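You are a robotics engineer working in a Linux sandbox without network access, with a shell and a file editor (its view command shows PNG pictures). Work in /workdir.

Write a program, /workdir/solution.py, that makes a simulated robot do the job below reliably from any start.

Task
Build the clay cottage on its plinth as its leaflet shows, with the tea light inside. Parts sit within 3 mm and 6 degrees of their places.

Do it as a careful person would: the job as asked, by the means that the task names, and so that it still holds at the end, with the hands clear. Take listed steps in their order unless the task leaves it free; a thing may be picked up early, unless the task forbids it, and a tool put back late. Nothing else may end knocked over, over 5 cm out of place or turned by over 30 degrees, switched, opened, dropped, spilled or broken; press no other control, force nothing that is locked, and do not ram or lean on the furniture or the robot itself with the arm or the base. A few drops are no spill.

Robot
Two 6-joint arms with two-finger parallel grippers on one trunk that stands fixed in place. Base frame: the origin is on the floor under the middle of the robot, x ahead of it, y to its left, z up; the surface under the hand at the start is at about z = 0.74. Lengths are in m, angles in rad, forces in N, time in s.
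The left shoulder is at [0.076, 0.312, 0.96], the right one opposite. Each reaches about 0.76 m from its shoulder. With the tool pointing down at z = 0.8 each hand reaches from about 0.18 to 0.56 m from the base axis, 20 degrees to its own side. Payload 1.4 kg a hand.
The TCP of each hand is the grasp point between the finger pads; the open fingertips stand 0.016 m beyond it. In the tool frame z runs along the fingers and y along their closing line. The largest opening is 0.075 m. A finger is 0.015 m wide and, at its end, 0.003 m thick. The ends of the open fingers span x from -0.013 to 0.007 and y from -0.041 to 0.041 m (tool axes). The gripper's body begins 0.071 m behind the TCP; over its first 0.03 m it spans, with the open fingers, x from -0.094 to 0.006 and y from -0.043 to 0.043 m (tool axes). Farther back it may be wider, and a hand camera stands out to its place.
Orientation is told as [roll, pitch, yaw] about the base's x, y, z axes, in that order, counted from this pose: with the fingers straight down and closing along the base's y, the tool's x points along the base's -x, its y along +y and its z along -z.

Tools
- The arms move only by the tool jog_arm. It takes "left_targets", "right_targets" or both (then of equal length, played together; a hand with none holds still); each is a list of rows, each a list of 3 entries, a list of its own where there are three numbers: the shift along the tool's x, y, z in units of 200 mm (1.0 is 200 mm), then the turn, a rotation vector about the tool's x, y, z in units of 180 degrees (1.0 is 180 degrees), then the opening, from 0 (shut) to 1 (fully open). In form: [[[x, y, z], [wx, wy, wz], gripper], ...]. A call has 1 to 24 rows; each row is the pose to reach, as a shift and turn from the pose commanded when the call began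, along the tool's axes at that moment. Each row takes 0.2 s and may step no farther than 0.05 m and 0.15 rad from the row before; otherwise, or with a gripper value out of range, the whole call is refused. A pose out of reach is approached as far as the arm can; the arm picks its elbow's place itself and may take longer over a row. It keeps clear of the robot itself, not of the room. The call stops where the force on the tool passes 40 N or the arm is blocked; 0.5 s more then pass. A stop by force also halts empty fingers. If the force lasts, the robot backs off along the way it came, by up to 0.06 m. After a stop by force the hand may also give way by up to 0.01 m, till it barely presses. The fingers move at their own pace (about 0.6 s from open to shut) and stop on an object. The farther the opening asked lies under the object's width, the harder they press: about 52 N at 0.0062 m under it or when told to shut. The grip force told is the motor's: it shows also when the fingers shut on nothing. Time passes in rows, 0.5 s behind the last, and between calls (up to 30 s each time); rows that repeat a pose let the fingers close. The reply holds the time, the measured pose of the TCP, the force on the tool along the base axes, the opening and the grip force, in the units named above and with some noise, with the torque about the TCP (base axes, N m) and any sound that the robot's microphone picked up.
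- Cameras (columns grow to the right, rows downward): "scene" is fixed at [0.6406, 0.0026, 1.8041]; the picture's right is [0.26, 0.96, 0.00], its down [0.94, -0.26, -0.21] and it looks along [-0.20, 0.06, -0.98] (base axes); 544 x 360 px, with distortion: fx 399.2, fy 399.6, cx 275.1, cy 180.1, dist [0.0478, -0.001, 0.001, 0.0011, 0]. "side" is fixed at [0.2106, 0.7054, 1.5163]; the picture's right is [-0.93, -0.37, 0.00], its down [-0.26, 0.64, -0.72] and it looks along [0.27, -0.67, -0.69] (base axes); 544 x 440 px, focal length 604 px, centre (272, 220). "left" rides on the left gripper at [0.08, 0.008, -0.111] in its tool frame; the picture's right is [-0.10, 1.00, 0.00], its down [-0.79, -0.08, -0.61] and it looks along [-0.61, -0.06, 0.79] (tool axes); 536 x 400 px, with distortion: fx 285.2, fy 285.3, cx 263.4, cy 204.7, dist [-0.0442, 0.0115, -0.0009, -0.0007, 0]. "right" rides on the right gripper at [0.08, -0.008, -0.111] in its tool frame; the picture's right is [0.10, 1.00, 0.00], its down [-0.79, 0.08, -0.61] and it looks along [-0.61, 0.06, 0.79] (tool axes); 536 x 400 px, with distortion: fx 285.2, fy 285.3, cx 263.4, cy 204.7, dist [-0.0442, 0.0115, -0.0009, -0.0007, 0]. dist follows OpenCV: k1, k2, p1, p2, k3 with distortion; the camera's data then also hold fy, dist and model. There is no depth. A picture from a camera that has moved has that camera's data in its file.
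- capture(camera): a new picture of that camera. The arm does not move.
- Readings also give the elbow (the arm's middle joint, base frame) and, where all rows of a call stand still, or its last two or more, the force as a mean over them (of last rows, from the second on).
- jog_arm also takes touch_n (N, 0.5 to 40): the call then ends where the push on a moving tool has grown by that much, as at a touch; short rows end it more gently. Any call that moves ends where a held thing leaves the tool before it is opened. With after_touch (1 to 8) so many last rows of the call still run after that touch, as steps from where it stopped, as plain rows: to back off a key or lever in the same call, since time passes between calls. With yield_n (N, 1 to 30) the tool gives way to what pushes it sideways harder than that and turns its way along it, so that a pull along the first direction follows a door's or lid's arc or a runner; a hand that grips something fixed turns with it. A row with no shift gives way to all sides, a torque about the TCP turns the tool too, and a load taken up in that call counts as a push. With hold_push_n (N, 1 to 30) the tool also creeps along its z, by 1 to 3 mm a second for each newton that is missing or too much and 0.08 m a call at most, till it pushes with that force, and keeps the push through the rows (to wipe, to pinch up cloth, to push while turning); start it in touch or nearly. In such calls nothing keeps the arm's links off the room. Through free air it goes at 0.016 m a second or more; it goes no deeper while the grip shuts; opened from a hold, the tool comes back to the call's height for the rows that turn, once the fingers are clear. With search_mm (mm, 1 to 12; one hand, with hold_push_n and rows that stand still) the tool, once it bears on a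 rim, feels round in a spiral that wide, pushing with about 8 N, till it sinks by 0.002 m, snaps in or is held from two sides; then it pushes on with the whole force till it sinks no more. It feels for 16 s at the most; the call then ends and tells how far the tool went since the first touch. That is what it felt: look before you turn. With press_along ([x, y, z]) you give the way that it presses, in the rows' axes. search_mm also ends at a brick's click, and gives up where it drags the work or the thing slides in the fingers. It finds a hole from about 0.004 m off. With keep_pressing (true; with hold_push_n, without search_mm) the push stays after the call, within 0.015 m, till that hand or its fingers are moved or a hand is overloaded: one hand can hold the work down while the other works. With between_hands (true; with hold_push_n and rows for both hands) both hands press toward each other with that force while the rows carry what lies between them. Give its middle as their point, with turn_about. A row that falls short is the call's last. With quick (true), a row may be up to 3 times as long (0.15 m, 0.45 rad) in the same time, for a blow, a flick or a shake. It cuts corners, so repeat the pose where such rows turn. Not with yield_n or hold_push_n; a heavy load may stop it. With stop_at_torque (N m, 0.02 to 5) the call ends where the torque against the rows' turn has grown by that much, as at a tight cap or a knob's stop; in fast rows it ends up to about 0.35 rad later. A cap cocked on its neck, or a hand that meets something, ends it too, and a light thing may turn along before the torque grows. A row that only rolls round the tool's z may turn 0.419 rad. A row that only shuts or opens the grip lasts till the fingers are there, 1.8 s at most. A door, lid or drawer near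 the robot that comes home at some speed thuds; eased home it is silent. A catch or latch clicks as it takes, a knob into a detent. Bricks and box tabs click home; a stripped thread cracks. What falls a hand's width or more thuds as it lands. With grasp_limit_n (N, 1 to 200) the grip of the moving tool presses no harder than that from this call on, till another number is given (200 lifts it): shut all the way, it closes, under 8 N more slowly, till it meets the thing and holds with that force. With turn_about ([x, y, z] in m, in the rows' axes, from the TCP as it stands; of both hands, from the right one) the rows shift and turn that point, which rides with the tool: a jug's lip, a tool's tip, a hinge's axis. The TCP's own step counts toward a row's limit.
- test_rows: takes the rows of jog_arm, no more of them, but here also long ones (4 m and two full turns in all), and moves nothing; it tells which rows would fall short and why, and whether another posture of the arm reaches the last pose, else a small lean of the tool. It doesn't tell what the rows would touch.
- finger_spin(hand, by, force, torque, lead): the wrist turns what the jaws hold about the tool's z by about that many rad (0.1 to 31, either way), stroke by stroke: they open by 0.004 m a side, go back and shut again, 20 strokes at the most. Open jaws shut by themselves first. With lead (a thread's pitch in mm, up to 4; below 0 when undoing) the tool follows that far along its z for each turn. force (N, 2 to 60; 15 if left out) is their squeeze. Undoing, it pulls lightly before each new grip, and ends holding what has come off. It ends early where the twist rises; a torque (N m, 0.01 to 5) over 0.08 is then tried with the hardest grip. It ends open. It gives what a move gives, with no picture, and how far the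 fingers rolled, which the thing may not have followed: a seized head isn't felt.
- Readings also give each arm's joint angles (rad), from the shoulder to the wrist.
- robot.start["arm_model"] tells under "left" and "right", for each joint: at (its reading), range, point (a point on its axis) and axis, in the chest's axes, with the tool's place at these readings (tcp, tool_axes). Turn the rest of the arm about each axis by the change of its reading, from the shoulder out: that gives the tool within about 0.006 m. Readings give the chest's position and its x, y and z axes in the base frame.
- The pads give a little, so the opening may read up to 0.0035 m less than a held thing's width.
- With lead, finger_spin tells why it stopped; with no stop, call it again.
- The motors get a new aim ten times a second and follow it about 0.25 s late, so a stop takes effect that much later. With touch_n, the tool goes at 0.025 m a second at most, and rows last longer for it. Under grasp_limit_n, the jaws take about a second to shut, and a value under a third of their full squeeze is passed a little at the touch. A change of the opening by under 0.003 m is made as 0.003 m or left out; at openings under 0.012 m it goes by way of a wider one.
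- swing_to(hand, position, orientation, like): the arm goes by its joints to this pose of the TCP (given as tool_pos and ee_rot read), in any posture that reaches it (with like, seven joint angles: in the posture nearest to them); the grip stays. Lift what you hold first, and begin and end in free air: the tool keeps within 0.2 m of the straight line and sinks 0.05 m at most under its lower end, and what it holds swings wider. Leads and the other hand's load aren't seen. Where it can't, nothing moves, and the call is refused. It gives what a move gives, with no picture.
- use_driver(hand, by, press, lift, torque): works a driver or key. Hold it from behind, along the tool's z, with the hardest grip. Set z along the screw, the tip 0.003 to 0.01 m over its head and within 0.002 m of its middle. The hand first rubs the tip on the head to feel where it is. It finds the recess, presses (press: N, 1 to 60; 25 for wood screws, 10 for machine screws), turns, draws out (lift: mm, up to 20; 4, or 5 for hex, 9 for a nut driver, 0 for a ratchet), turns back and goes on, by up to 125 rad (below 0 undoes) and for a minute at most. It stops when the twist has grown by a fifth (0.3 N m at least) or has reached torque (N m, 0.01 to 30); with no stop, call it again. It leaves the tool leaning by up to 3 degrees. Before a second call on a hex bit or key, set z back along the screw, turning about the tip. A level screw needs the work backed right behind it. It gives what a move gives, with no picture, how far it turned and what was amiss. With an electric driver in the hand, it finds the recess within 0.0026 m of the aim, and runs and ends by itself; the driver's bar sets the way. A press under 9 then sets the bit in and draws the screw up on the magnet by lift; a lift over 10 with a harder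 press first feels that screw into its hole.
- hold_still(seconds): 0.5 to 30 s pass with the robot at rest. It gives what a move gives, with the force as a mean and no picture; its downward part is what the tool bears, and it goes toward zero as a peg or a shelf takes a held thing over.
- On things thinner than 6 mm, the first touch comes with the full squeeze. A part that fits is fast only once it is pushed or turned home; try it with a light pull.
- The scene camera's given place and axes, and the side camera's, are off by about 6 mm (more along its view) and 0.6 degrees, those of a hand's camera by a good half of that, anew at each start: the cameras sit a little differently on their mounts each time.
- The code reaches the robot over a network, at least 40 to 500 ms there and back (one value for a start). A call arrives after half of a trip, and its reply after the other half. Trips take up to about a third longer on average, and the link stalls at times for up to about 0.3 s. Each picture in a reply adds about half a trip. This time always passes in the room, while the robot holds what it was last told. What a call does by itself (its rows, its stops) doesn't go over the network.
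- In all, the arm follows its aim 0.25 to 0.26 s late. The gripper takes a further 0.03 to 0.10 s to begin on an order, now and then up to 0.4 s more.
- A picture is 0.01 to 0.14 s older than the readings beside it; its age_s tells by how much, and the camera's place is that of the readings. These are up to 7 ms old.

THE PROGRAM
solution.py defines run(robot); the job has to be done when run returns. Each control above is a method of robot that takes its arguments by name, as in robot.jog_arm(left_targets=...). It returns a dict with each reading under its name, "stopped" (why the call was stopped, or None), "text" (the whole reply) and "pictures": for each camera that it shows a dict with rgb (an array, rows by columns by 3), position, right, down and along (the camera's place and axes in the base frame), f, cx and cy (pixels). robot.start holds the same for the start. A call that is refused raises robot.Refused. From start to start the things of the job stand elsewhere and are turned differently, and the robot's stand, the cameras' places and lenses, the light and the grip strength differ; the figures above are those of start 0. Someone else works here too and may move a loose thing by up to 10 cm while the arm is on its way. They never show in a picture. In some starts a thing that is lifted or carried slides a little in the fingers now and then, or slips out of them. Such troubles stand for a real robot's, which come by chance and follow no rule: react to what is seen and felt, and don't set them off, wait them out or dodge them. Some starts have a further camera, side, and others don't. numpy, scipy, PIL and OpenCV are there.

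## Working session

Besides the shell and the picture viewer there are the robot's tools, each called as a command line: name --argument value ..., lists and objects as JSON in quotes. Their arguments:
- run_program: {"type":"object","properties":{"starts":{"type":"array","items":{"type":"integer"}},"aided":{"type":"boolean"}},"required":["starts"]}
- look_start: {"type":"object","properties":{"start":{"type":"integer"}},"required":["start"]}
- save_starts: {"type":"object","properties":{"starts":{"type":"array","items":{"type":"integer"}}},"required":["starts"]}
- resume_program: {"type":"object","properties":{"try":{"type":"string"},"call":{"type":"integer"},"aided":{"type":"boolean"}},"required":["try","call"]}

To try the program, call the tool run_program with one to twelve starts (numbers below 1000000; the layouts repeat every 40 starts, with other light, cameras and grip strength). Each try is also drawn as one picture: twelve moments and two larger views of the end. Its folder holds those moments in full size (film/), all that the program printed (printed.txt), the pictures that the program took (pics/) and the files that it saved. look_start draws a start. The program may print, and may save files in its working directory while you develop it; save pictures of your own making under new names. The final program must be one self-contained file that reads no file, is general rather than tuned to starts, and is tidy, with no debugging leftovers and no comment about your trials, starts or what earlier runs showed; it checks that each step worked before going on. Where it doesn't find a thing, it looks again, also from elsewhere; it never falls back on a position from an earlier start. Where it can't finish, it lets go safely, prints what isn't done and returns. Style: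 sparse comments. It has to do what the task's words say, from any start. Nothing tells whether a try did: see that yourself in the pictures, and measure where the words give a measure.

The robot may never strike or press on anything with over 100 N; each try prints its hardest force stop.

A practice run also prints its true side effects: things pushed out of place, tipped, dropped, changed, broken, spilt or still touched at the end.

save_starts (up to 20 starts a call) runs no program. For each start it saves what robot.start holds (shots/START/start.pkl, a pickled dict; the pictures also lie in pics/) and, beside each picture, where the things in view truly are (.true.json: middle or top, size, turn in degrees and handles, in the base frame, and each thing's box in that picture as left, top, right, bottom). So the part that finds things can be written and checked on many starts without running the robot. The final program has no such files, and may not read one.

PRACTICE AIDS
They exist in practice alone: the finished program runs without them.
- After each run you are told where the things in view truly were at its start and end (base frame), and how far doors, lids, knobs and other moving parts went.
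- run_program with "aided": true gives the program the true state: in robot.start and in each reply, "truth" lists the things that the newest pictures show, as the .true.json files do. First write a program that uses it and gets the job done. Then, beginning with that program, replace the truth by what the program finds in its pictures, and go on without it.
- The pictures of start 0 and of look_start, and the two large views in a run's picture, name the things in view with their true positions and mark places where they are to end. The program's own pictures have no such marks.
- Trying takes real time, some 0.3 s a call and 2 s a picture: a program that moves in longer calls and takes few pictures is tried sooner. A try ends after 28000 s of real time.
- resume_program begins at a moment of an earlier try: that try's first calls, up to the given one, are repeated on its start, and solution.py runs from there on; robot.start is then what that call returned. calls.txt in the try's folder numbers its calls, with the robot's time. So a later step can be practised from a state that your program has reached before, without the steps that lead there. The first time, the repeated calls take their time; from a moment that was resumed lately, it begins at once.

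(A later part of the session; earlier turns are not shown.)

```bash
cd /workdir; ls; wc -l src/*.py; cat mk.sh; cat src/a_base.py src/b_geo.py
```

```text
bundle.py
calib0.py
dev0.py
dev1.py
dev2.py
dev_live.py
exp
exp_arms.py
faces.py
fitgrip.py
fitkin.py
fitpart.py
fitpl.py
fitsb.py
kitpar.py
lay.py
mk.sh
mont.py
old
oracle.py
pics
plfit.pkl
pv.py
replay.py
runs
rv.py
sbfit.pkl
shots
solution.py
src
src_old1
src_old2
src_old3
start0
step.py
summ.py
t.py
t2.py
v
  171 src/a_base.py
  259 src/b_geo.py
  130 src/c_kit.py
  144 src/d_world.py
  338 src/e_view.py
  115 src/f_scene.py
  184 src/g_hand.py
  121 src/h_plan.py
  449 src/i_job.py
 1911 total
#!/bin/bash
cd /workdir; cat src/[a-z]_*.py "$@" > solution.py; python3 -c "exec(open('solution.py').read())"
"""Builds the tea-light cottage on its plinth, in the order of the leaflet.

Solid models of the kit are matched to the edges in each picture. One Kalman filter holds the
places of all things together with the errors of the arms and cameras. Grasps and paths are
planned on those models, and every part is checked by eye once it has been let go.
"""
import collections
import copy
import functools
import itertools
import operator

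import cv2
import numpy as np
from scipy.ndimage import gaussian_filter1d
from scipy.spatial import ConvexHull
from scipy.spatial.transform import Rotation

MM = 1e-3
DEG = np.pi / 180
TABLE = 0.74
FULL_OPENING = 0.075
FAR = 0.04
cheapness = operator.itemgetter(0)


# ---------------------------------------------------------------- poses

def turn(vector):
    return cv2.Rodrigues(np.array(vector, float))[0]


def rx(angle):
    return turn((angle, 0, 0))


def ry(angle):
    return turn((0, angle, 0))


def rz(angle):
    return turn((0, 0, angle))


def pose(p=(0, 0, 0), R=None):
    T = np.eye(4)
    T[:3, 3] = p
    if R is not None:
        T[:3, :3] = R
    return T


def spot(x, y, z, yaw=0):
    """A pose from millimetres and degrees."""
    return pose(np.array([x, y, z]) * MM, rz(yaw * DEG))


def inv(T):
    return pose(-T[:3, :3].T @ T[:3, 3], T[:3, :3].T)


def app(T, points):
    return np.asarray(points, float) @ T[:3, :3].T + T[:3, 3]


def exp(twist):
    return pose(twist[:3], turn(twist[3:]))


def log(T):
    return np.r_[T[:3, 3], Rotation.from_matrix(T[:3, :3]).as_rotvec()]


def difference(A, B):
    """The shift and the turn that lead from B to A, along the outer axes."""
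    return log(pose(A[:3, 3] - B[:3, 3], A[:3, :3] @ B[:3, :3].T))


def moved(T, by):
    return pose(T[:3, 3] + by[:3], turn(by[3:]) @ T[:3, :3])


def adjoint(T):
    R = T[:3, :3]
    return np.block([[R, np.cross(T[:3, 3], R.T).T], [np.zeros((3, 3)), R]])


def shifted(T, by):
    T = T.copy()
    T[..., :3, 3] += by
    return T


def raised(T, height):
    return shifted(T, (0, 0, height))


def between(A, B, share):
    return A @ exp(log(inv(A) @ B) * share)


def norm(v):
    return np.linalg.norm(v, axis=-1)


def heading(T):
    return np.arctan2(T[1, 0], T[0, 0])


# ---------------------------------------------------------------- kinematics

SIGN = {'left': 1, 'right': -1}
DOWN = np.diag([-1.0, 1.0, -1.0])
LOWER = np.array([-1.9, -1.536, 0.035, -1.536, 0.035, -2.059])
UPPER = np.array([1.5, 2.059, 3.054, 1.536, 3.107, 2.059])
UPPER_ARM, FOREARM, CRANK = 0.264, np.hypot(0.06, 0.245), np.arctan2(0.06, 0.245)


def shoulder(s):
    return np.array([0.06, 0.3 * s, 0.96])


def joint_axes(s):
    return np.array([[0, 0, -s], [0, 1, 0], [0, 1, 0], [0, 1, 0], [-s, 0, 0], [0, 1, 0]], float)


def links(s, q):
    """The frames of the six joints and, last, of the tool."""
    offsets = [shoulder(s), (0.02, 0, 0), (0, 0, UPPER_ARM), (-0.06, 0, 0.245), (0, 0, 0.074), (0, 0, 0)]
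    frames, T = [], np.eye(4)
    for offset, axis, angle in zip(offsets, joint_axes(s), q):
        T = T @ pose(offset, turn(axis * angle))
        frames.append(T)
    return frames + [T @ pose((0.044, -0.1663 * s, 0), rx(s * np.pi / 2))]


def solve_joints(s, T):
    """Joint angles for one tool pose or a stack of them, and how far they stay from any limit."""
    R = T[..., :3, :3]
    wrist = T[..., :3, 3] - R @ (0.044, 0, 0.1663) - shoulder(s)
    azimuth = np.arctan2(wrist[..., 1], wrist[..., 0])
    c, n = np.cos(azimuth)[..., None], np.sin(azimuth)[..., None]
    out, across, up = c * R[..., 0, :] + n * R[..., 1, :], c * R[..., 1, :] - n * R[..., 0, :], R[..., 2, :]
    q5 = np.arccos(np.clip(-s * across[..., 2], -1, 1))
    q6 = np.arctan2(-s * across[..., 0], across[..., 1])
    pitch = (np.arctan2(out[..., 2], up[..., 2]) + np.pi / 2) % (2 * np.pi) - np.pi / 2
    x = np.hypot(wrist[..., 0], wrist[..., 1]) - 0.02 - 0.074 * np.sin(pitch)
    z = wrist[..., 2] - 0.074 * np.cos(pitch)
    bend = np.arccos(np.clip((x * x + z * z - UPPER_ARM ** 2 - FOREARM ** 2) / (2 * UPPER_ARM * FOREARM), -1, 1))
    q2 = np.arctan2(x, z) - np.arctan2(FOREARM * np.sin(bend), UPPER_ARM + FOREARM * np.cos(bend))
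    q = np.stack([-s * azimuth, q2, bend + CRANK, pitch - q2 - bend - CRANK, q5, q6], -1)
    room = np.minimum(np.minimum(q - LOWER, UPPER - q).min(-1), np.minimum(bend - 0.2, np.sin(q5) - 0.3))
    return q, room


def gravity_torques(s, frames):
    masses = [(1, 1.3, (0, 0, 0.13)), (2, 1.0, (-0.05, 0, 0.12)), (3, 0.85, (0, 0, 0.06)), (6, 0.75, (-0.04, 0, -0.08))]
    torques = np.zeros(6)
    for j, axis in enumerate(joint_axes(s)):
        lever = sum(m * (app(frames[k], c) - frames[j][:3, 3]) for k, m, c in masses if k >= j)
        torques[j] = 9.81 * (frames[j][:3, :3] @ axis) @ (-lever[1], lever[0], 0)
    return torques


def camera_mount(s):
    return pose((0.0804, 0.008 * s, -0.1108), turn((-0.4965, -0.5474, 1.6018) if s > 0 else (-0.5335, -0.4837, 1.4156)))


def tool_pose(p, yaw=0, pitch=0, roll=0):
    """Fingers down, then leaning forward by pitch and sideways by roll."""
    return pose(p, rz(yaw) @ ry(-pitch) @ rx(roll) @ DOWN)


# ---------------------------------------------------------------- solids and drawing

class Model:
    """Flat-faced solids, given in millimetres, with sample points along their edges."""

    def __init__(self):
        self.verts, self.faces, self.mats, self.sunk, self.solids = [], [], [], [], []

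    def _ring(self, poly, z, T):
        poly = np.array(poly, float)
        if np.sum(poly[:, 0] * np.roll(poly[:, 1], -1) - poly[:, 1] * np.roll(poly[:, 0], -1)) < 0:
            poly = poly[::-1]
        points = np.c_[poly, np.full(len(poly), z)] * MM
        self.verts += list(points if T is None else app(T, points))
        return list(range(len(self.verts) - len(poly), len(self.verts)))

    def _face(self, loops, mat, sunk=False):
        self.faces.append(loops)
        self.mats.append(mat)
        self.sunk.append(sunk)

    def _band(self, low, high, mat, sunk=False):
        for i in range(len(low)):
            self._face([[low[i - 1], low[i], high[i], high[i - 1]]], mat, sunk)

    def _top(self, ring, z, pockets, mat, T):
        loops = [ring]
        for poly, depth, *island in pockets:
            rim, floor = self._ring(poly, z, T), self._ring(poly, z - depth, T)
            self._band(floor[::-1], rim[::-1], mat, True)
            loops.append(rim[::-1])
            if island:
                foot, head = self._ring(island[0], z - depth, T), self._ring(island[0], z, T)
                self._band(foot, head, mat, True)
                self._face([floor, foot[::-1]], mat, True)
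                self._top(head, z, island[1], mat, T)
            else:
                self._face([floor], mat, True)
        self._face(loops, mat)
        return loops

    def loft(self, sections, mat, holes=(), pockets=(), T=None):
        first = len(self.verts)
        rings = [self._ring(poly, z, T) for poly, z in sections]
        self.solids.append(slice(first, len(self.verts)))
        for low, high in zip(rings, rings[1:]):
            self._band(low, high, mat)
        z0, z1 = sections[0][1], sections[-1][1]
        bottom, top = [rings[0][::-1]], self._top(rings[-1], z1, pockets, mat, T)
        for hole in holes:
            low, high = self._ring(hole, z0, T), self._ring(hole, z1, T)
            self._band(low[::-1], high[::-1], mat, True)
            bottom.append(low)
            top.append(high[::-1])
        self._face(bottom, mat)
        return self

    def prism(self, poly, z0, z1, mat, **features):
        return self.loft([(poly, z0), (poly, z1)], mat, **features)

    def plate(self, outline, thickness, mat, holes=()):
        """An outline in the x-z plane, drawn out along y."""
        return self.prism(outline, -thickness / 2, thickness / 2, mat, holes=holes, T=pose(R=rx(np.pi / 2)))

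    def lathe(self, profile, mat, sides=20, **features):
        return self.loft([(circle(0, 0, r, sides), z) for r, z in profile], mat, **features)

    def done(self, spacing=1.5, grain=4):
        V = self.verts = np.array(self.verts)
        self.mats, self.sunk = np.array(self.mats), np.array(self.sunk)
        normals = np.array([np.cross(V[f[0]], np.roll(V[f[0]], -1, 0)).sum(0) for f in self.faces])
        self.normals = normals / norm(normals)[:, None].clip(1e-15)
        self.anchor = np.array([f[0][0] for f in self.faces])
        owner = {(a, b): k for k, f in enumerate(self.faces) for loop in f for a, b in zip(loop, loop[1:] + loop[:1])}
        rows = []
        for (a, b), k in owner.items():
            if a < b and self.normals[k] @ self.normals[owner[b, a]] < 0.9999:
                n = max(1, round(norm(V[b] - V[a]) / (spacing * MM)))
                rows += [(a, b, k, owner[b, a], (i + 0.5) / n) for i in range(n)]
        rows = np.array(rows)
        self.ends, self.sides, self.share = rows[:, :2].astype(int), rows[:, 2:4].astype(int), rows[:, 4:]
        along = V[self.ends[:, 1]] - V[self.ends[:, 0]]
        self.points = V[self.ends[:, 0]] + self.share * along
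        self.tangents = along / norm(along)[:, None].clip(1e-12)
        self.sharp = (self.normals[self.sides[:, 0]] * self.normals[self.sides[:, 1]]).sum(1) < 0.75
        self.spacing = spacing * MM
        self.middle = (V.min(0) + V.max(0)) / 2
        self.radius = norm(V - self.middle).max()
        self.hulls = [bounding_planes(V[solid]) for solid in self.solids]
        self.skin = np.concatenate([skin(V[solid], grain * MM) for solid in self.solids])
        self.fuzz = 0.6 * max(grain - 4, 0) * MM
        self.bounds = V.min(0) - FAR, V.max(0) + FAR
        return self

    def distances(self, points):
        """About how far points lie outside the solids' convex hulls."""
        found = np.full(len(points), FAR)
        near = np.all((points > self.bounds[0]) & (points < self.bounds[1]), 1)
        for planes in self.hulls if near.any() else ():
            found[near] = np.minimum(found[near], (planes[:, :3] @ points[near].T + planes[:, 3:]).max(0))
        return found


class Block:
    """A solid whose place is taken as given."""
    known = True

    def __init__(self, model, T):
        self.model, self.T = model, T


class Crowd:
    """Solids on a floor, to be kept clear of."""

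    def __init__(self, bodies, floor=TABLE):
        self.solids = [(body.model, inv(body.T)) for body in bodies if body.known]
        self.floor = floor

    def distances(self, points):
        return np.min([points[:, 2] - self.floor] + [model.distances(app(T, points)) for model, T in self.solids], 0)

    def room(self, blocks):
        room = FAR
        for block in blocks:
            points, middle = app(block.T, block.model.skin), app(block.T, block.model.middle)
            room = min(room, points[:, 2].min() - self.floor)
            for model, T in self.solids:
                at = app(T, middle)
                if norm(at - at.clip(*model.bounds)) < block.model.radius:
                    room = min(room, model.distances(app(T, points)).min() - block.model.fuzz)
        return room


def bounding_planes(points):
    normals = np.r_[ConvexHull(points).equations[:, :3], np.eye(3), -np.eye(3)]
    kept = normals[:1]
    for normal in normals:
        if (kept @ normal).max() < 0.995:
            kept = np.r_[kept, [normal]]
    return np.c_[kept, -(points @ kept.T).max(0)]


def skin(points, step):
    """Points that cover a convex hull."""
    hull = ConvexHull(points)
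    found = [points[hull.vertices]]
    for corners in points[hull.simplices]:
        n = int(norm(corners - np.roll(corners, 1, 0)).max() / step) + 1
        found.append(np.array([(i, j, n - i - j) for i in range(n + 1) for j in range(n + 1 - i)]) / n @ corners)
    found = np.concatenate(found)
    return found[np.unique(np.round(found / step), axis=0, return_index=True)[1]]


def arc(x, y, r, start, end, steps):
    return [(x + r * np.cos(a * DEG), y + r * np.sin(a * DEG)) for a in np.linspace(start, end, steps + 1)]


def circle(x, y, r, sides=20, squash=1):
    return np.array(arc(0, 0, r, 0, 360, sides)[:-1]) * (1, squash) + (x, y)


def box(x0, x1, y0, y1):
    return [(x0, y0), (x1, y0), (x1, y1), (x0, y1)]


def slot(x, y, length, width):
    return box(x - length / 2, x + length / 2, y - width / 2, y + width / 2)


def rounded(hx, hy, r, steps):
    corners = [(1, 1), (-1, 1), (-1, -1), (1, -1)]
    return [p for k, (a, b) in enumerate(corners) for p in arc(a * (hx - r), b * (hy - r), r, 90 * k, 90 * k + 90, steps)]


def mirrored(half):
    return list(half) + [(-x, y) for x, y in half[::-1] if x > 1e-6]


class Lens:
    """A camera's optics. Pixels are those of the ideal pinhole until they are bent."""

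    def __init__(self, picture):
        self.f = np.array([picture['f'], picture.get('fy', picture['f'])], float)
        self.c = np.array([picture['cx'], picture['cy']], float)
        self.dist = np.array(picture.get('dist', np.zeros(5)), float)
        self.h, self.w = picture['rgb'].shape[:2]

    def pixel(self, X):
        return X[..., :2] / X[..., 2:].clip(1e-3) * self.f + self.c

    def ray(self, uv):
        return np.concatenate([(uv - self.c) / self.f, np.ones_like(uv[..., :1])], -1)

    def bend(self, uv):
        k1, k2, p1, p2, k3 = self.dist
        x, y = np.moveaxis((uv - self.c) / self.f, -1, 0)
        r = np.minimum(x * x + y * y, 2.5)
        xy = np.stack([x * k + 2 * p1 * x * y + p2 * (r + 2 * x * x), y * k + p1 * (r + 2 * y * y) + 2 * p2 * x * y], -1)
        return xy * self.f + self.c

    def inside(self, uv, margin):
        return np.all((uv > margin) & (uv < (self.w - 1 - margin, self.h - 1 - margin)), -1)

    def sample(self, image, uv):
        at = self.bend(uv).astype(np.float32)
        return cv2.remap(image, at[..., 0], at[..., 1], cv2.INTER_LINEAR, borderMode=cv2.BORDER_REPLICATE)

    def pick(self, image, uv):
        at = np.round(uv).astype(int)
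        return image[at[..., 1].clip(0, self.h - 1), at[..., 0].clip(0, self.w - 1)]


def clip_near(P, near):
    out = []
    for a, b in zip(P, np.roll(P, -1, 0)):
        if a[2] >= near:
            out.append(a)
        if (a[2] >= near) != (b[2] >= near):
            out.append(a + (b - a) * (near - a[2]) / (b[2] - a[2]))
    return np.array(out).reshape(-1, 3)


def draw(lens, items, nearest=0.012):
    """Inverse depth, item number and face number per pixel, for (model, pose in the camera) items."""
    near = np.zeros((lens.h, lens.w), np.float32)
    item = np.full((lens.h, lens.w), -1, np.int16)
    face = np.zeros((lens.h, lens.w), np.int16)
    xs = ((np.arange(lens.w) - lens.c[0]) / lens.f[0]).astype(np.float32)
    ys = ((np.arange(lens.h) - lens.c[1]) / lens.f[1]).astype(np.float32)[:, None]
    for k, (model, T) in enumerate(items):
        V = app(T, model.verts)
        uv = lens.pixel(V)
        whole = V[:, 2].min() > nearest
        if V[:, 2].max() < nearest or (whole and ((uv.max(0) < 0).any() or (uv.min(0) > (lens.w, lens.h)).any())):
            continue
        N = model.normals @ T[:3, :3].T
        offset = (N * V[model.anchor]).sum(1)
        for j in np.flatnonzero(offset < -1e-6):
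            loops = [uv[loop] if whole else lens.pixel(clip_near(V[loop], nearest)) for loop in model.faces[j]]
            if len(loops[0]) < 3:
                continue
            lo, hi = loops[0].min(0), loops[0].max(0)
            x0, y0 = max(int(lo[0]), 0), max(int(lo[1]), 0)
            x1, y1 = min(int(hi[0]) + 2, lens.w), min(int(hi[1]) + 2, lens.h)
            if x1 <= x0 or y1 <= y0:
                continue
            mask = np.zeros((y1 - y0, x1 - x0), np.uint8)
            cv2.fillPoly(mask, [np.int32((p - (x0, y0)) * 16) for p in loops if len(p) > 2], 1, shift=4)
            a, b, c = np.float32(N[j] / offset[j])
            here = np.minimum(a * xs[x0:x1] + b * ys[y0:y1] + c, 1 / max(V[model.faces[j][0], 2].min(), nearest))
            window = np.s_[y0:y1, x0:x1]
            hit = (mask > 0) & (here > near[window])
            near[window][hit] = here[hit]
            item[window][hit] = k
            face[window][hit] = j
    return near, item, face
```

```bash
cd /workdir; cat src/c_kit.py src/d_world.py
```

```text
# ---------------------------------------------------------------- the robot and the kit

DARK, LAWN, WHITE, WOOD, TILE, BLUE, BROWN, FIR, LIME, STONE, FLAME, CREAM, CLOTH = range(13)


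def gripper():
    rows = [(-68, -92, 4, 25), (-51, -92, 4, 24.5), (-47.4, -64.3, 4.18, 22.25), (-12.1, -28.55, 0.57, 7.5), (14.3, -5.75, -0.11, 2.79)]
    model = Model()
    for s in 1, -1:
        model.loft([(box(far, 6.05, s * (inner + 37.5), s * (outer + 37.5)), z) for z, far, inner, outer in rows], DARK)
    model.prism(box(-94, 6, -36, 36), -100, -60, DARK).done(2)
    model.skin = model.skin[(model.skin[:, 2] > -0.03) | (np.arange(len(model.skin)) % 3 == 0)]
    return model


@functools.lru_cache(maxsize=None)
def gripper_at(opening):
    """The fingers at an opening, which is given in tenths of a millimetre."""
    model = copy.copy(GRIPPER)
    shift = (FULL_OPENING - opening * MM / 10) / 2
    for name in 'verts', 'points', 'skin':
        points = getattr(GRIPPER, name).copy()
        points[:, 1] -= np.sign(points[:, 1]) * (np.abs(points[:, 1]) > 0.037) * shift
        setattr(model, name, points)
    sides = [np.sign(GRIPPER.verts[solid, 1].sum().round(6)) for solid in GRIPPER.solids]
    model.hulls = [planes + np.outer(planes[:, 1], (0, 0, 0, side * shift)) for planes, side in zip(GRIPPER.hulls, sides)]
    return model


def blocks(*sides, model=None):
    model = model or Model()
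    for x0, x1, y0, y1, z0, z1 in sides:
        model.prism(box(x0, x1, y0, y1), z0, z1, DARK)
    return model.done(100, 14)


def plinth():
    pockets = [(slot(0, 12, 76.8, 74), 8, slot(0, 12, 59.2, 56.4), [(circle(0, 12, 19.6, 32), 5)]),
               (slot(-16.5, -39.5, 7.8, 22.8), 8), (slot(66, -38, 52.8, 7.8), 8),
               (circle(-80, 34, 4.4, 14), 10), (circle(80, 27, 4.4, 14), 10)]
    model = Model().prism(rounded(108, 68, 40, 6), -14, 0, LAWN, pockets=pockets)
    for x, y in (4, -40.3), (9, -56.3):
        model.prism(circle(x, y, 8.25, 20, 0.73), -0.1, 0.15, WHITE)
    return model.done(2.5, 12)


def board(hx, hy):
    return Model().prism(rounded(hx, hy, 6, 3), -14.5, 0, WOOD).done(3, 12)


def panes(z, size, bar):
    return [slot(a * (size + bar) / 2, z + b * (size + bar) / 2, size, size) for a in (-1, 1) for b in (-1, 1)]


def gable(holes):
    outline = mirrored([(38, 0), (38, 45), (46, 48), (52.4, 56), (47.6, 59.3), (44.3, 55), (0, 86)])
    return Model().plate(outline, 8, WHITE, holes).done()


def fence():
    top = [(x + dx, z) for x in (22, 11, 0, -11, -22) for dx, z in [(4, 24.7), (4, 30), (0, 34), (-4, 30), (-4, 24.7)]]
    return Model().plate([(-26, 0), (26, 0)] + top, 7, BROWN, [slot(x, 16, 3, 9) for x in (-16.5, -5.5, 5.5, 16.5)]).done()


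def roof():
    model = Model().prism(box(-24.2, 24.2, -44, 44), 1, 8.2, TILE).prism(box(-17, 13, -26, 26), 0, 1, TILE)
    return model.plate([(-15.1, 8.2), (11.8, 8.2), (3.8, 22.4)], 20, WHITE).done()


def ridge():
    model = Model().prism(rounded(11, 44, 2.5, 2), 9, 21.2, TILE, pockets=[(circle(0, 0, 3.3, 14), 8)])
    return model.prism(box(-2.9, 2.9, -26.4, 26.4), 0, 9, TILE).done()


def on_peg(radius, length, mat):
    return Model().lathe([(radius - 1, 0), (radius, 1.2), (radius, length)], mat, 12)


GRIPPER = gripper()
WRIST = blocks((-96, 7, -48, 48, -100, -66), (-100, -8, -40, 40, -210, -100), (-8, 76, -14, 14, -128, -110),
               model=Model().plate([(69, -117), (88, -104), (99, -118), (82, -133)], 50, DARK))
LIMBS = {1: blocks((-40, 40, -45, 45, -40, 300)), 2: blocks((-95, 30, -40, 40, -35, 270)), 3: blocks((-35, 35, -42, 42, -35, 100))}
STAND = blocks((-100, 130, -420, 420, 800, 900), (0, 120, 240, 360, 900, 1030), (0, 120, -360, -240, 900, 1030))

MODELS = {
    'plinth': plinth(),
    'slotted board': board(98, 73),
    'peg board': board(95, 50),
    'tea light': Model().lathe([(19, 0), (19, 16.5)], CREAM, 32).lathe([(1.5, 16.5), (4.3, 25.4), (0.6, 35.6)], FLAME, 10).done(),
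    'doorway gable': gable([[(-10.3, 10), (10.3, 10)] + arc(0, 38.9, 10.3, 0, 180, 8), circle(0, 64.8, 5.5, 14)]),
    'window gable': gable(panes(40.3, 11.8, 3)),
    'wall': Model().plate(box(-28, 28, 0, 55), 8, WHITE, panes(32.5, 10, 2.5)).done(),
    'fence': fence(),
    'door': Model().plate([(-11, 0), (11, 0)] + arc(0, 34, 11, 0, 180, 10), 7, BLUE, [circle(0, 34, 3.4, 12)]).done(),
    'roof': roof(),
    'ridge': ridge(),
    'chimney': on_peg(3.1, 8.2, STONE).lathe([(8.6, 8.2), (8.6, 27)], STONE).lathe([(9.5, 27), (9.5, 32)], TILE, holes=[circle(0, 0, 5.1)]).done(),
    'poplar': on_peg(4, 16, BROWN).lathe([(7, 16), (12, 23), (12.4, 45), (11.3, 52), (8.7, 62), (2.8, 72)], FIR).done(),
    'round tree': on_peg(4, 13.5, BROWN).lathe([(10, 13.5), (15.8, 20), (16.2, 31.5), (15.3, 36.7), (6.4, 44)], LIME, 24).done(),
}

# Where the boards hold their parts.
STORE = {
    'slotted board': {'doorway gable': spot(-52, 55, -9), 'window gable': spot(52, 55, -9), 'wall 1': spot(-52, 0, -9),
                      'wall 2': spot(52, 0, -9), 'fence': spot(-52, -55, -9), 'door': spot(52, -55, -9)},
    'peg board': {'ridge': spot(-66.6, 0, -9), 'chimney': spot(-19.5, 0, -8), 'poplar': spot(25, 0, -10.5), 'round tree': spot(70, 0, -10)},
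}

# The leaflet's steps, with each part's possible places on the plinth.
SLOPE = spot(0, 0, 78) @ pose(R=ry(35 * DEG)) @ spot(29.8, 0, -1)
PLACES = {
    'tea light': [spot(0, 12, -5)],
    'doorway gable': [spot(0, -20.6, -8)],
    'window gable': [spot(0, 44.6, -8)],
    'wall': [spot(x, 12, -8, 90) for x in (-34, 34)],
    'fence': [spot(66, -38, -8)],
    'door': [spot(-16.5, -39.5, -8, 90)],
    'roof': [spot(0, 12, 0, yaw) @ SLOPE for yaw in (0, 180)],
    'ridge': [spot(0, 12, 71.8)],
    'chimney': [spot(0, 12, 84.8)],
    'poplar': [spot(-80, 34, -10)],
    'round tree': [spot(80, 27, -10)],
}
STEPS = [('tea light',), ('doorway gable', 'window gable'), ('wall 1', 'wall 2'), ('fence', 'door'),
         ('roof 1', 'roof 2'), ('ridge',), ('chimney',), ('poplar', 'round tree')]
PARTS = [name for step in STEPS for name in step]
PLATES = 'doorway gable', 'window gable', 'wall', 'fence', 'door'
ROUND = 'tea light', 'chimney', 'poplar', 'round tree'


# ---------------------------------------------------------------- what is known, and how well

def spread(shift, angle):
    """Six standard deviations from millimetres and degrees, each one number or three."""
    return np.r_[np.ones(3) * shift * MM, np.ones(3) * angle * DEG]


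class Filter:
    """The joint covariance of all errors. Each owner folds corrections into its own values."""

    def __init__(self):
        self.P = np.zeros((0, 0))
        self.owners = []

    def allot(self, owner, sd):
        first = len(self.P)
        self.P = np.pad(self.P, (0, len(sd)))
        self.P[first:, first:] = np.diag(np.square(sd))
        self.owners.append(owner)
        return slice(first, len(self.P))

    def fade(self, at, keep, sd):
        self.P[at] *= np.reshape(keep, (-1, 1))
        self.P[:, at] *= keep
        self.P[at, at] += np.diag(np.square(sd))

    def update(self, D, information, pull):
        PD = self.P @ D.T
        gain = PD @ np.linalg.inv(np.eye(len(D)) + information @ D @ PD)
        self.P -= gain @ information @ PD.T
        self.P = (self.P + self.P.T) / 2
        step = gain @ pull
        for owner in self.owners:
            owner.correct(step[owner.at])

    def state(self):
        return self.P.copy(), [dict(vars(owner)) for owner in self.owners]

    def restore(self, state):
        self.P = state[0].copy()
        for owner, values in zip(self.owners, state[1]):
            vars(owner).update(values)


class Frame:
    """A camera or a body, placed relative to what carries it."""

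    def __init__(self, filter, name, model=None):
        self.filter, self.name, self.model = filter, name, model
        self.kind = name.rstrip(' 12')
        self.parent = self.local = self.last_seen = None
        self.at = filter.allot(self, np.zeros(6))

    @property
    def known(self):
        return self.local is not None and (self.parent is None or self.parent.known)

    @property
    def T(self):
        return self.local if self.parent is None else self.parent.T @ self.local

    def jacobian(self):
        J = np.zeros((6, len(self.filter.P))) if self.parent is None else self.parent.jacobian()
        J[:, self.at] += adjoint(self.T)
        return J

    def correct(self, step):
        if self.local is not None:
            self.local = self.local @ exp(step)

    def put(self, parent, local, sd):
        self.parent, self.local = parent, local
        self.filter.fade(self.at, 0, np.zeros(6))
        self.loosen(sd)

    def lose(self):
        self.last_seen = self.T[:3, 3] if self.known else self.last_seen
        self.parent = self.local = None

    def hand_to(self, parent, sd):
        self.put(parent, self.T if parent is None else inv(parent.T) @ self.T, sd)

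    def loosen(self, sd):
        """Adds doubt along the frame's own axes, or along those of the tool that holds it."""
        A = (adjoint(inv(self.local)) if self.model and isinstance(self.parent, Tool) else np.eye(6)) * sd
        if self.kind in ROUND:
            A[5] = 0
        self.filter.P[self.at, self.at] += A @ A.T

    def seen_at(self, T, camera, sd):
        D = adjoint(inv(self.T)) @ (self.jacobian() - camera.jacobian())
        self.filter.update(D, np.diag(sd ** -2), log(inv(self.T) @ T) / sd ** 2)


class Tool:
    """Where a hand truly is: each joint's reading plus a learnt error and a wandering slack."""

    # Per joint: offset, two terms of the angle, sag under load, play under load, play by direction, slack.
    PRIOR = np.array([[30] * 6, [20, 25, 20, 20, 15, 10], [15, 15, 15, 10, 10, 5], [0, 2, 3, 10, 10, 5],
                      [0, 0, 0, 5, 4, 5], [3, 1, 1, 2, 2, 2], [2, 2, 2.5, 3, 3, 3]]) * 1e-3
    USUAL = np.array([0.2, 0.6, 1.4, 1.1, 1.57, 0])
    USUAL_LOAD = np.array([0, 9.0, 6.0, 0, 0, 0])
    known = True

    def __init__(self, filter, s, reading):
        self.filter, self.s = filter, s
        self.errors = np.zeros_like(self.PRIOR)
        self.at = filter.allot(self, self.PRIOR.ravel())
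        self.reading, self.direction = reading, np.zeros(6)
        self.read(reading)

    def terms(self, q):
        load = gravity_torques(self.s, links(self.s, q))
        return np.array([np.ones(6), np.sin(q - self.USUAL), 1 - np.cos(q - self.USUAL), load - self.USUAL_LOAD,
                         np.tanh(load / 0.05), self.direction, np.ones(6)])

    def read(self, reading):
        travel = reading - self.reading
        keep = np.exp(-np.abs(travel) / 0.15 - norm(travel) / 0.6 - 0.02)
        self.errors = np.r_[self.errors[:-1], self.errors[-1:] * keep]
        self.filter.fade(slice(self.at.stop - 6, self.at.stop), keep, self.PRIOR[-1] * np.sqrt(1 - keep ** 2))
        self.direction = np.clip(self.direction + travel / 0.005, -1, 1)
        self.reading, self.basis = reading, self.terms(reading)
        self.correct(0 * self.PRIOR.ravel())

    def correct(self, step):
        self.errors = self.errors + step.reshape(-1, 6)
        self.q = self.reading + (self.errors * self.basis).sum(0)
        *self.joints, self.T = links(self.s, self.q)

    def jacobian(self):
        axes = np.array([F[:3, :3] @ axis for F, axis in zip(self.joints, joint_axes(self.s))])
        screws = np.c_[np.cross([F[:3, 3] for F in self.joints], axes), axes].T
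        J = np.zeros((6, len(self.filter.P)))
        J[:, self.at] = (screws[:, None] * self.basis).reshape(6, -1)
        return J

    def reading_for(self, q):
        """What the joints will read when they truly stand at q."""
        errors = self.errors.copy()
        errors[-1] *= np.exp(-np.abs(q - self.q) / 0.15 - norm(q - self.q) / 0.6)
        return q - (errors * self.terms(q - self.q + self.reading)).sum(0)
```

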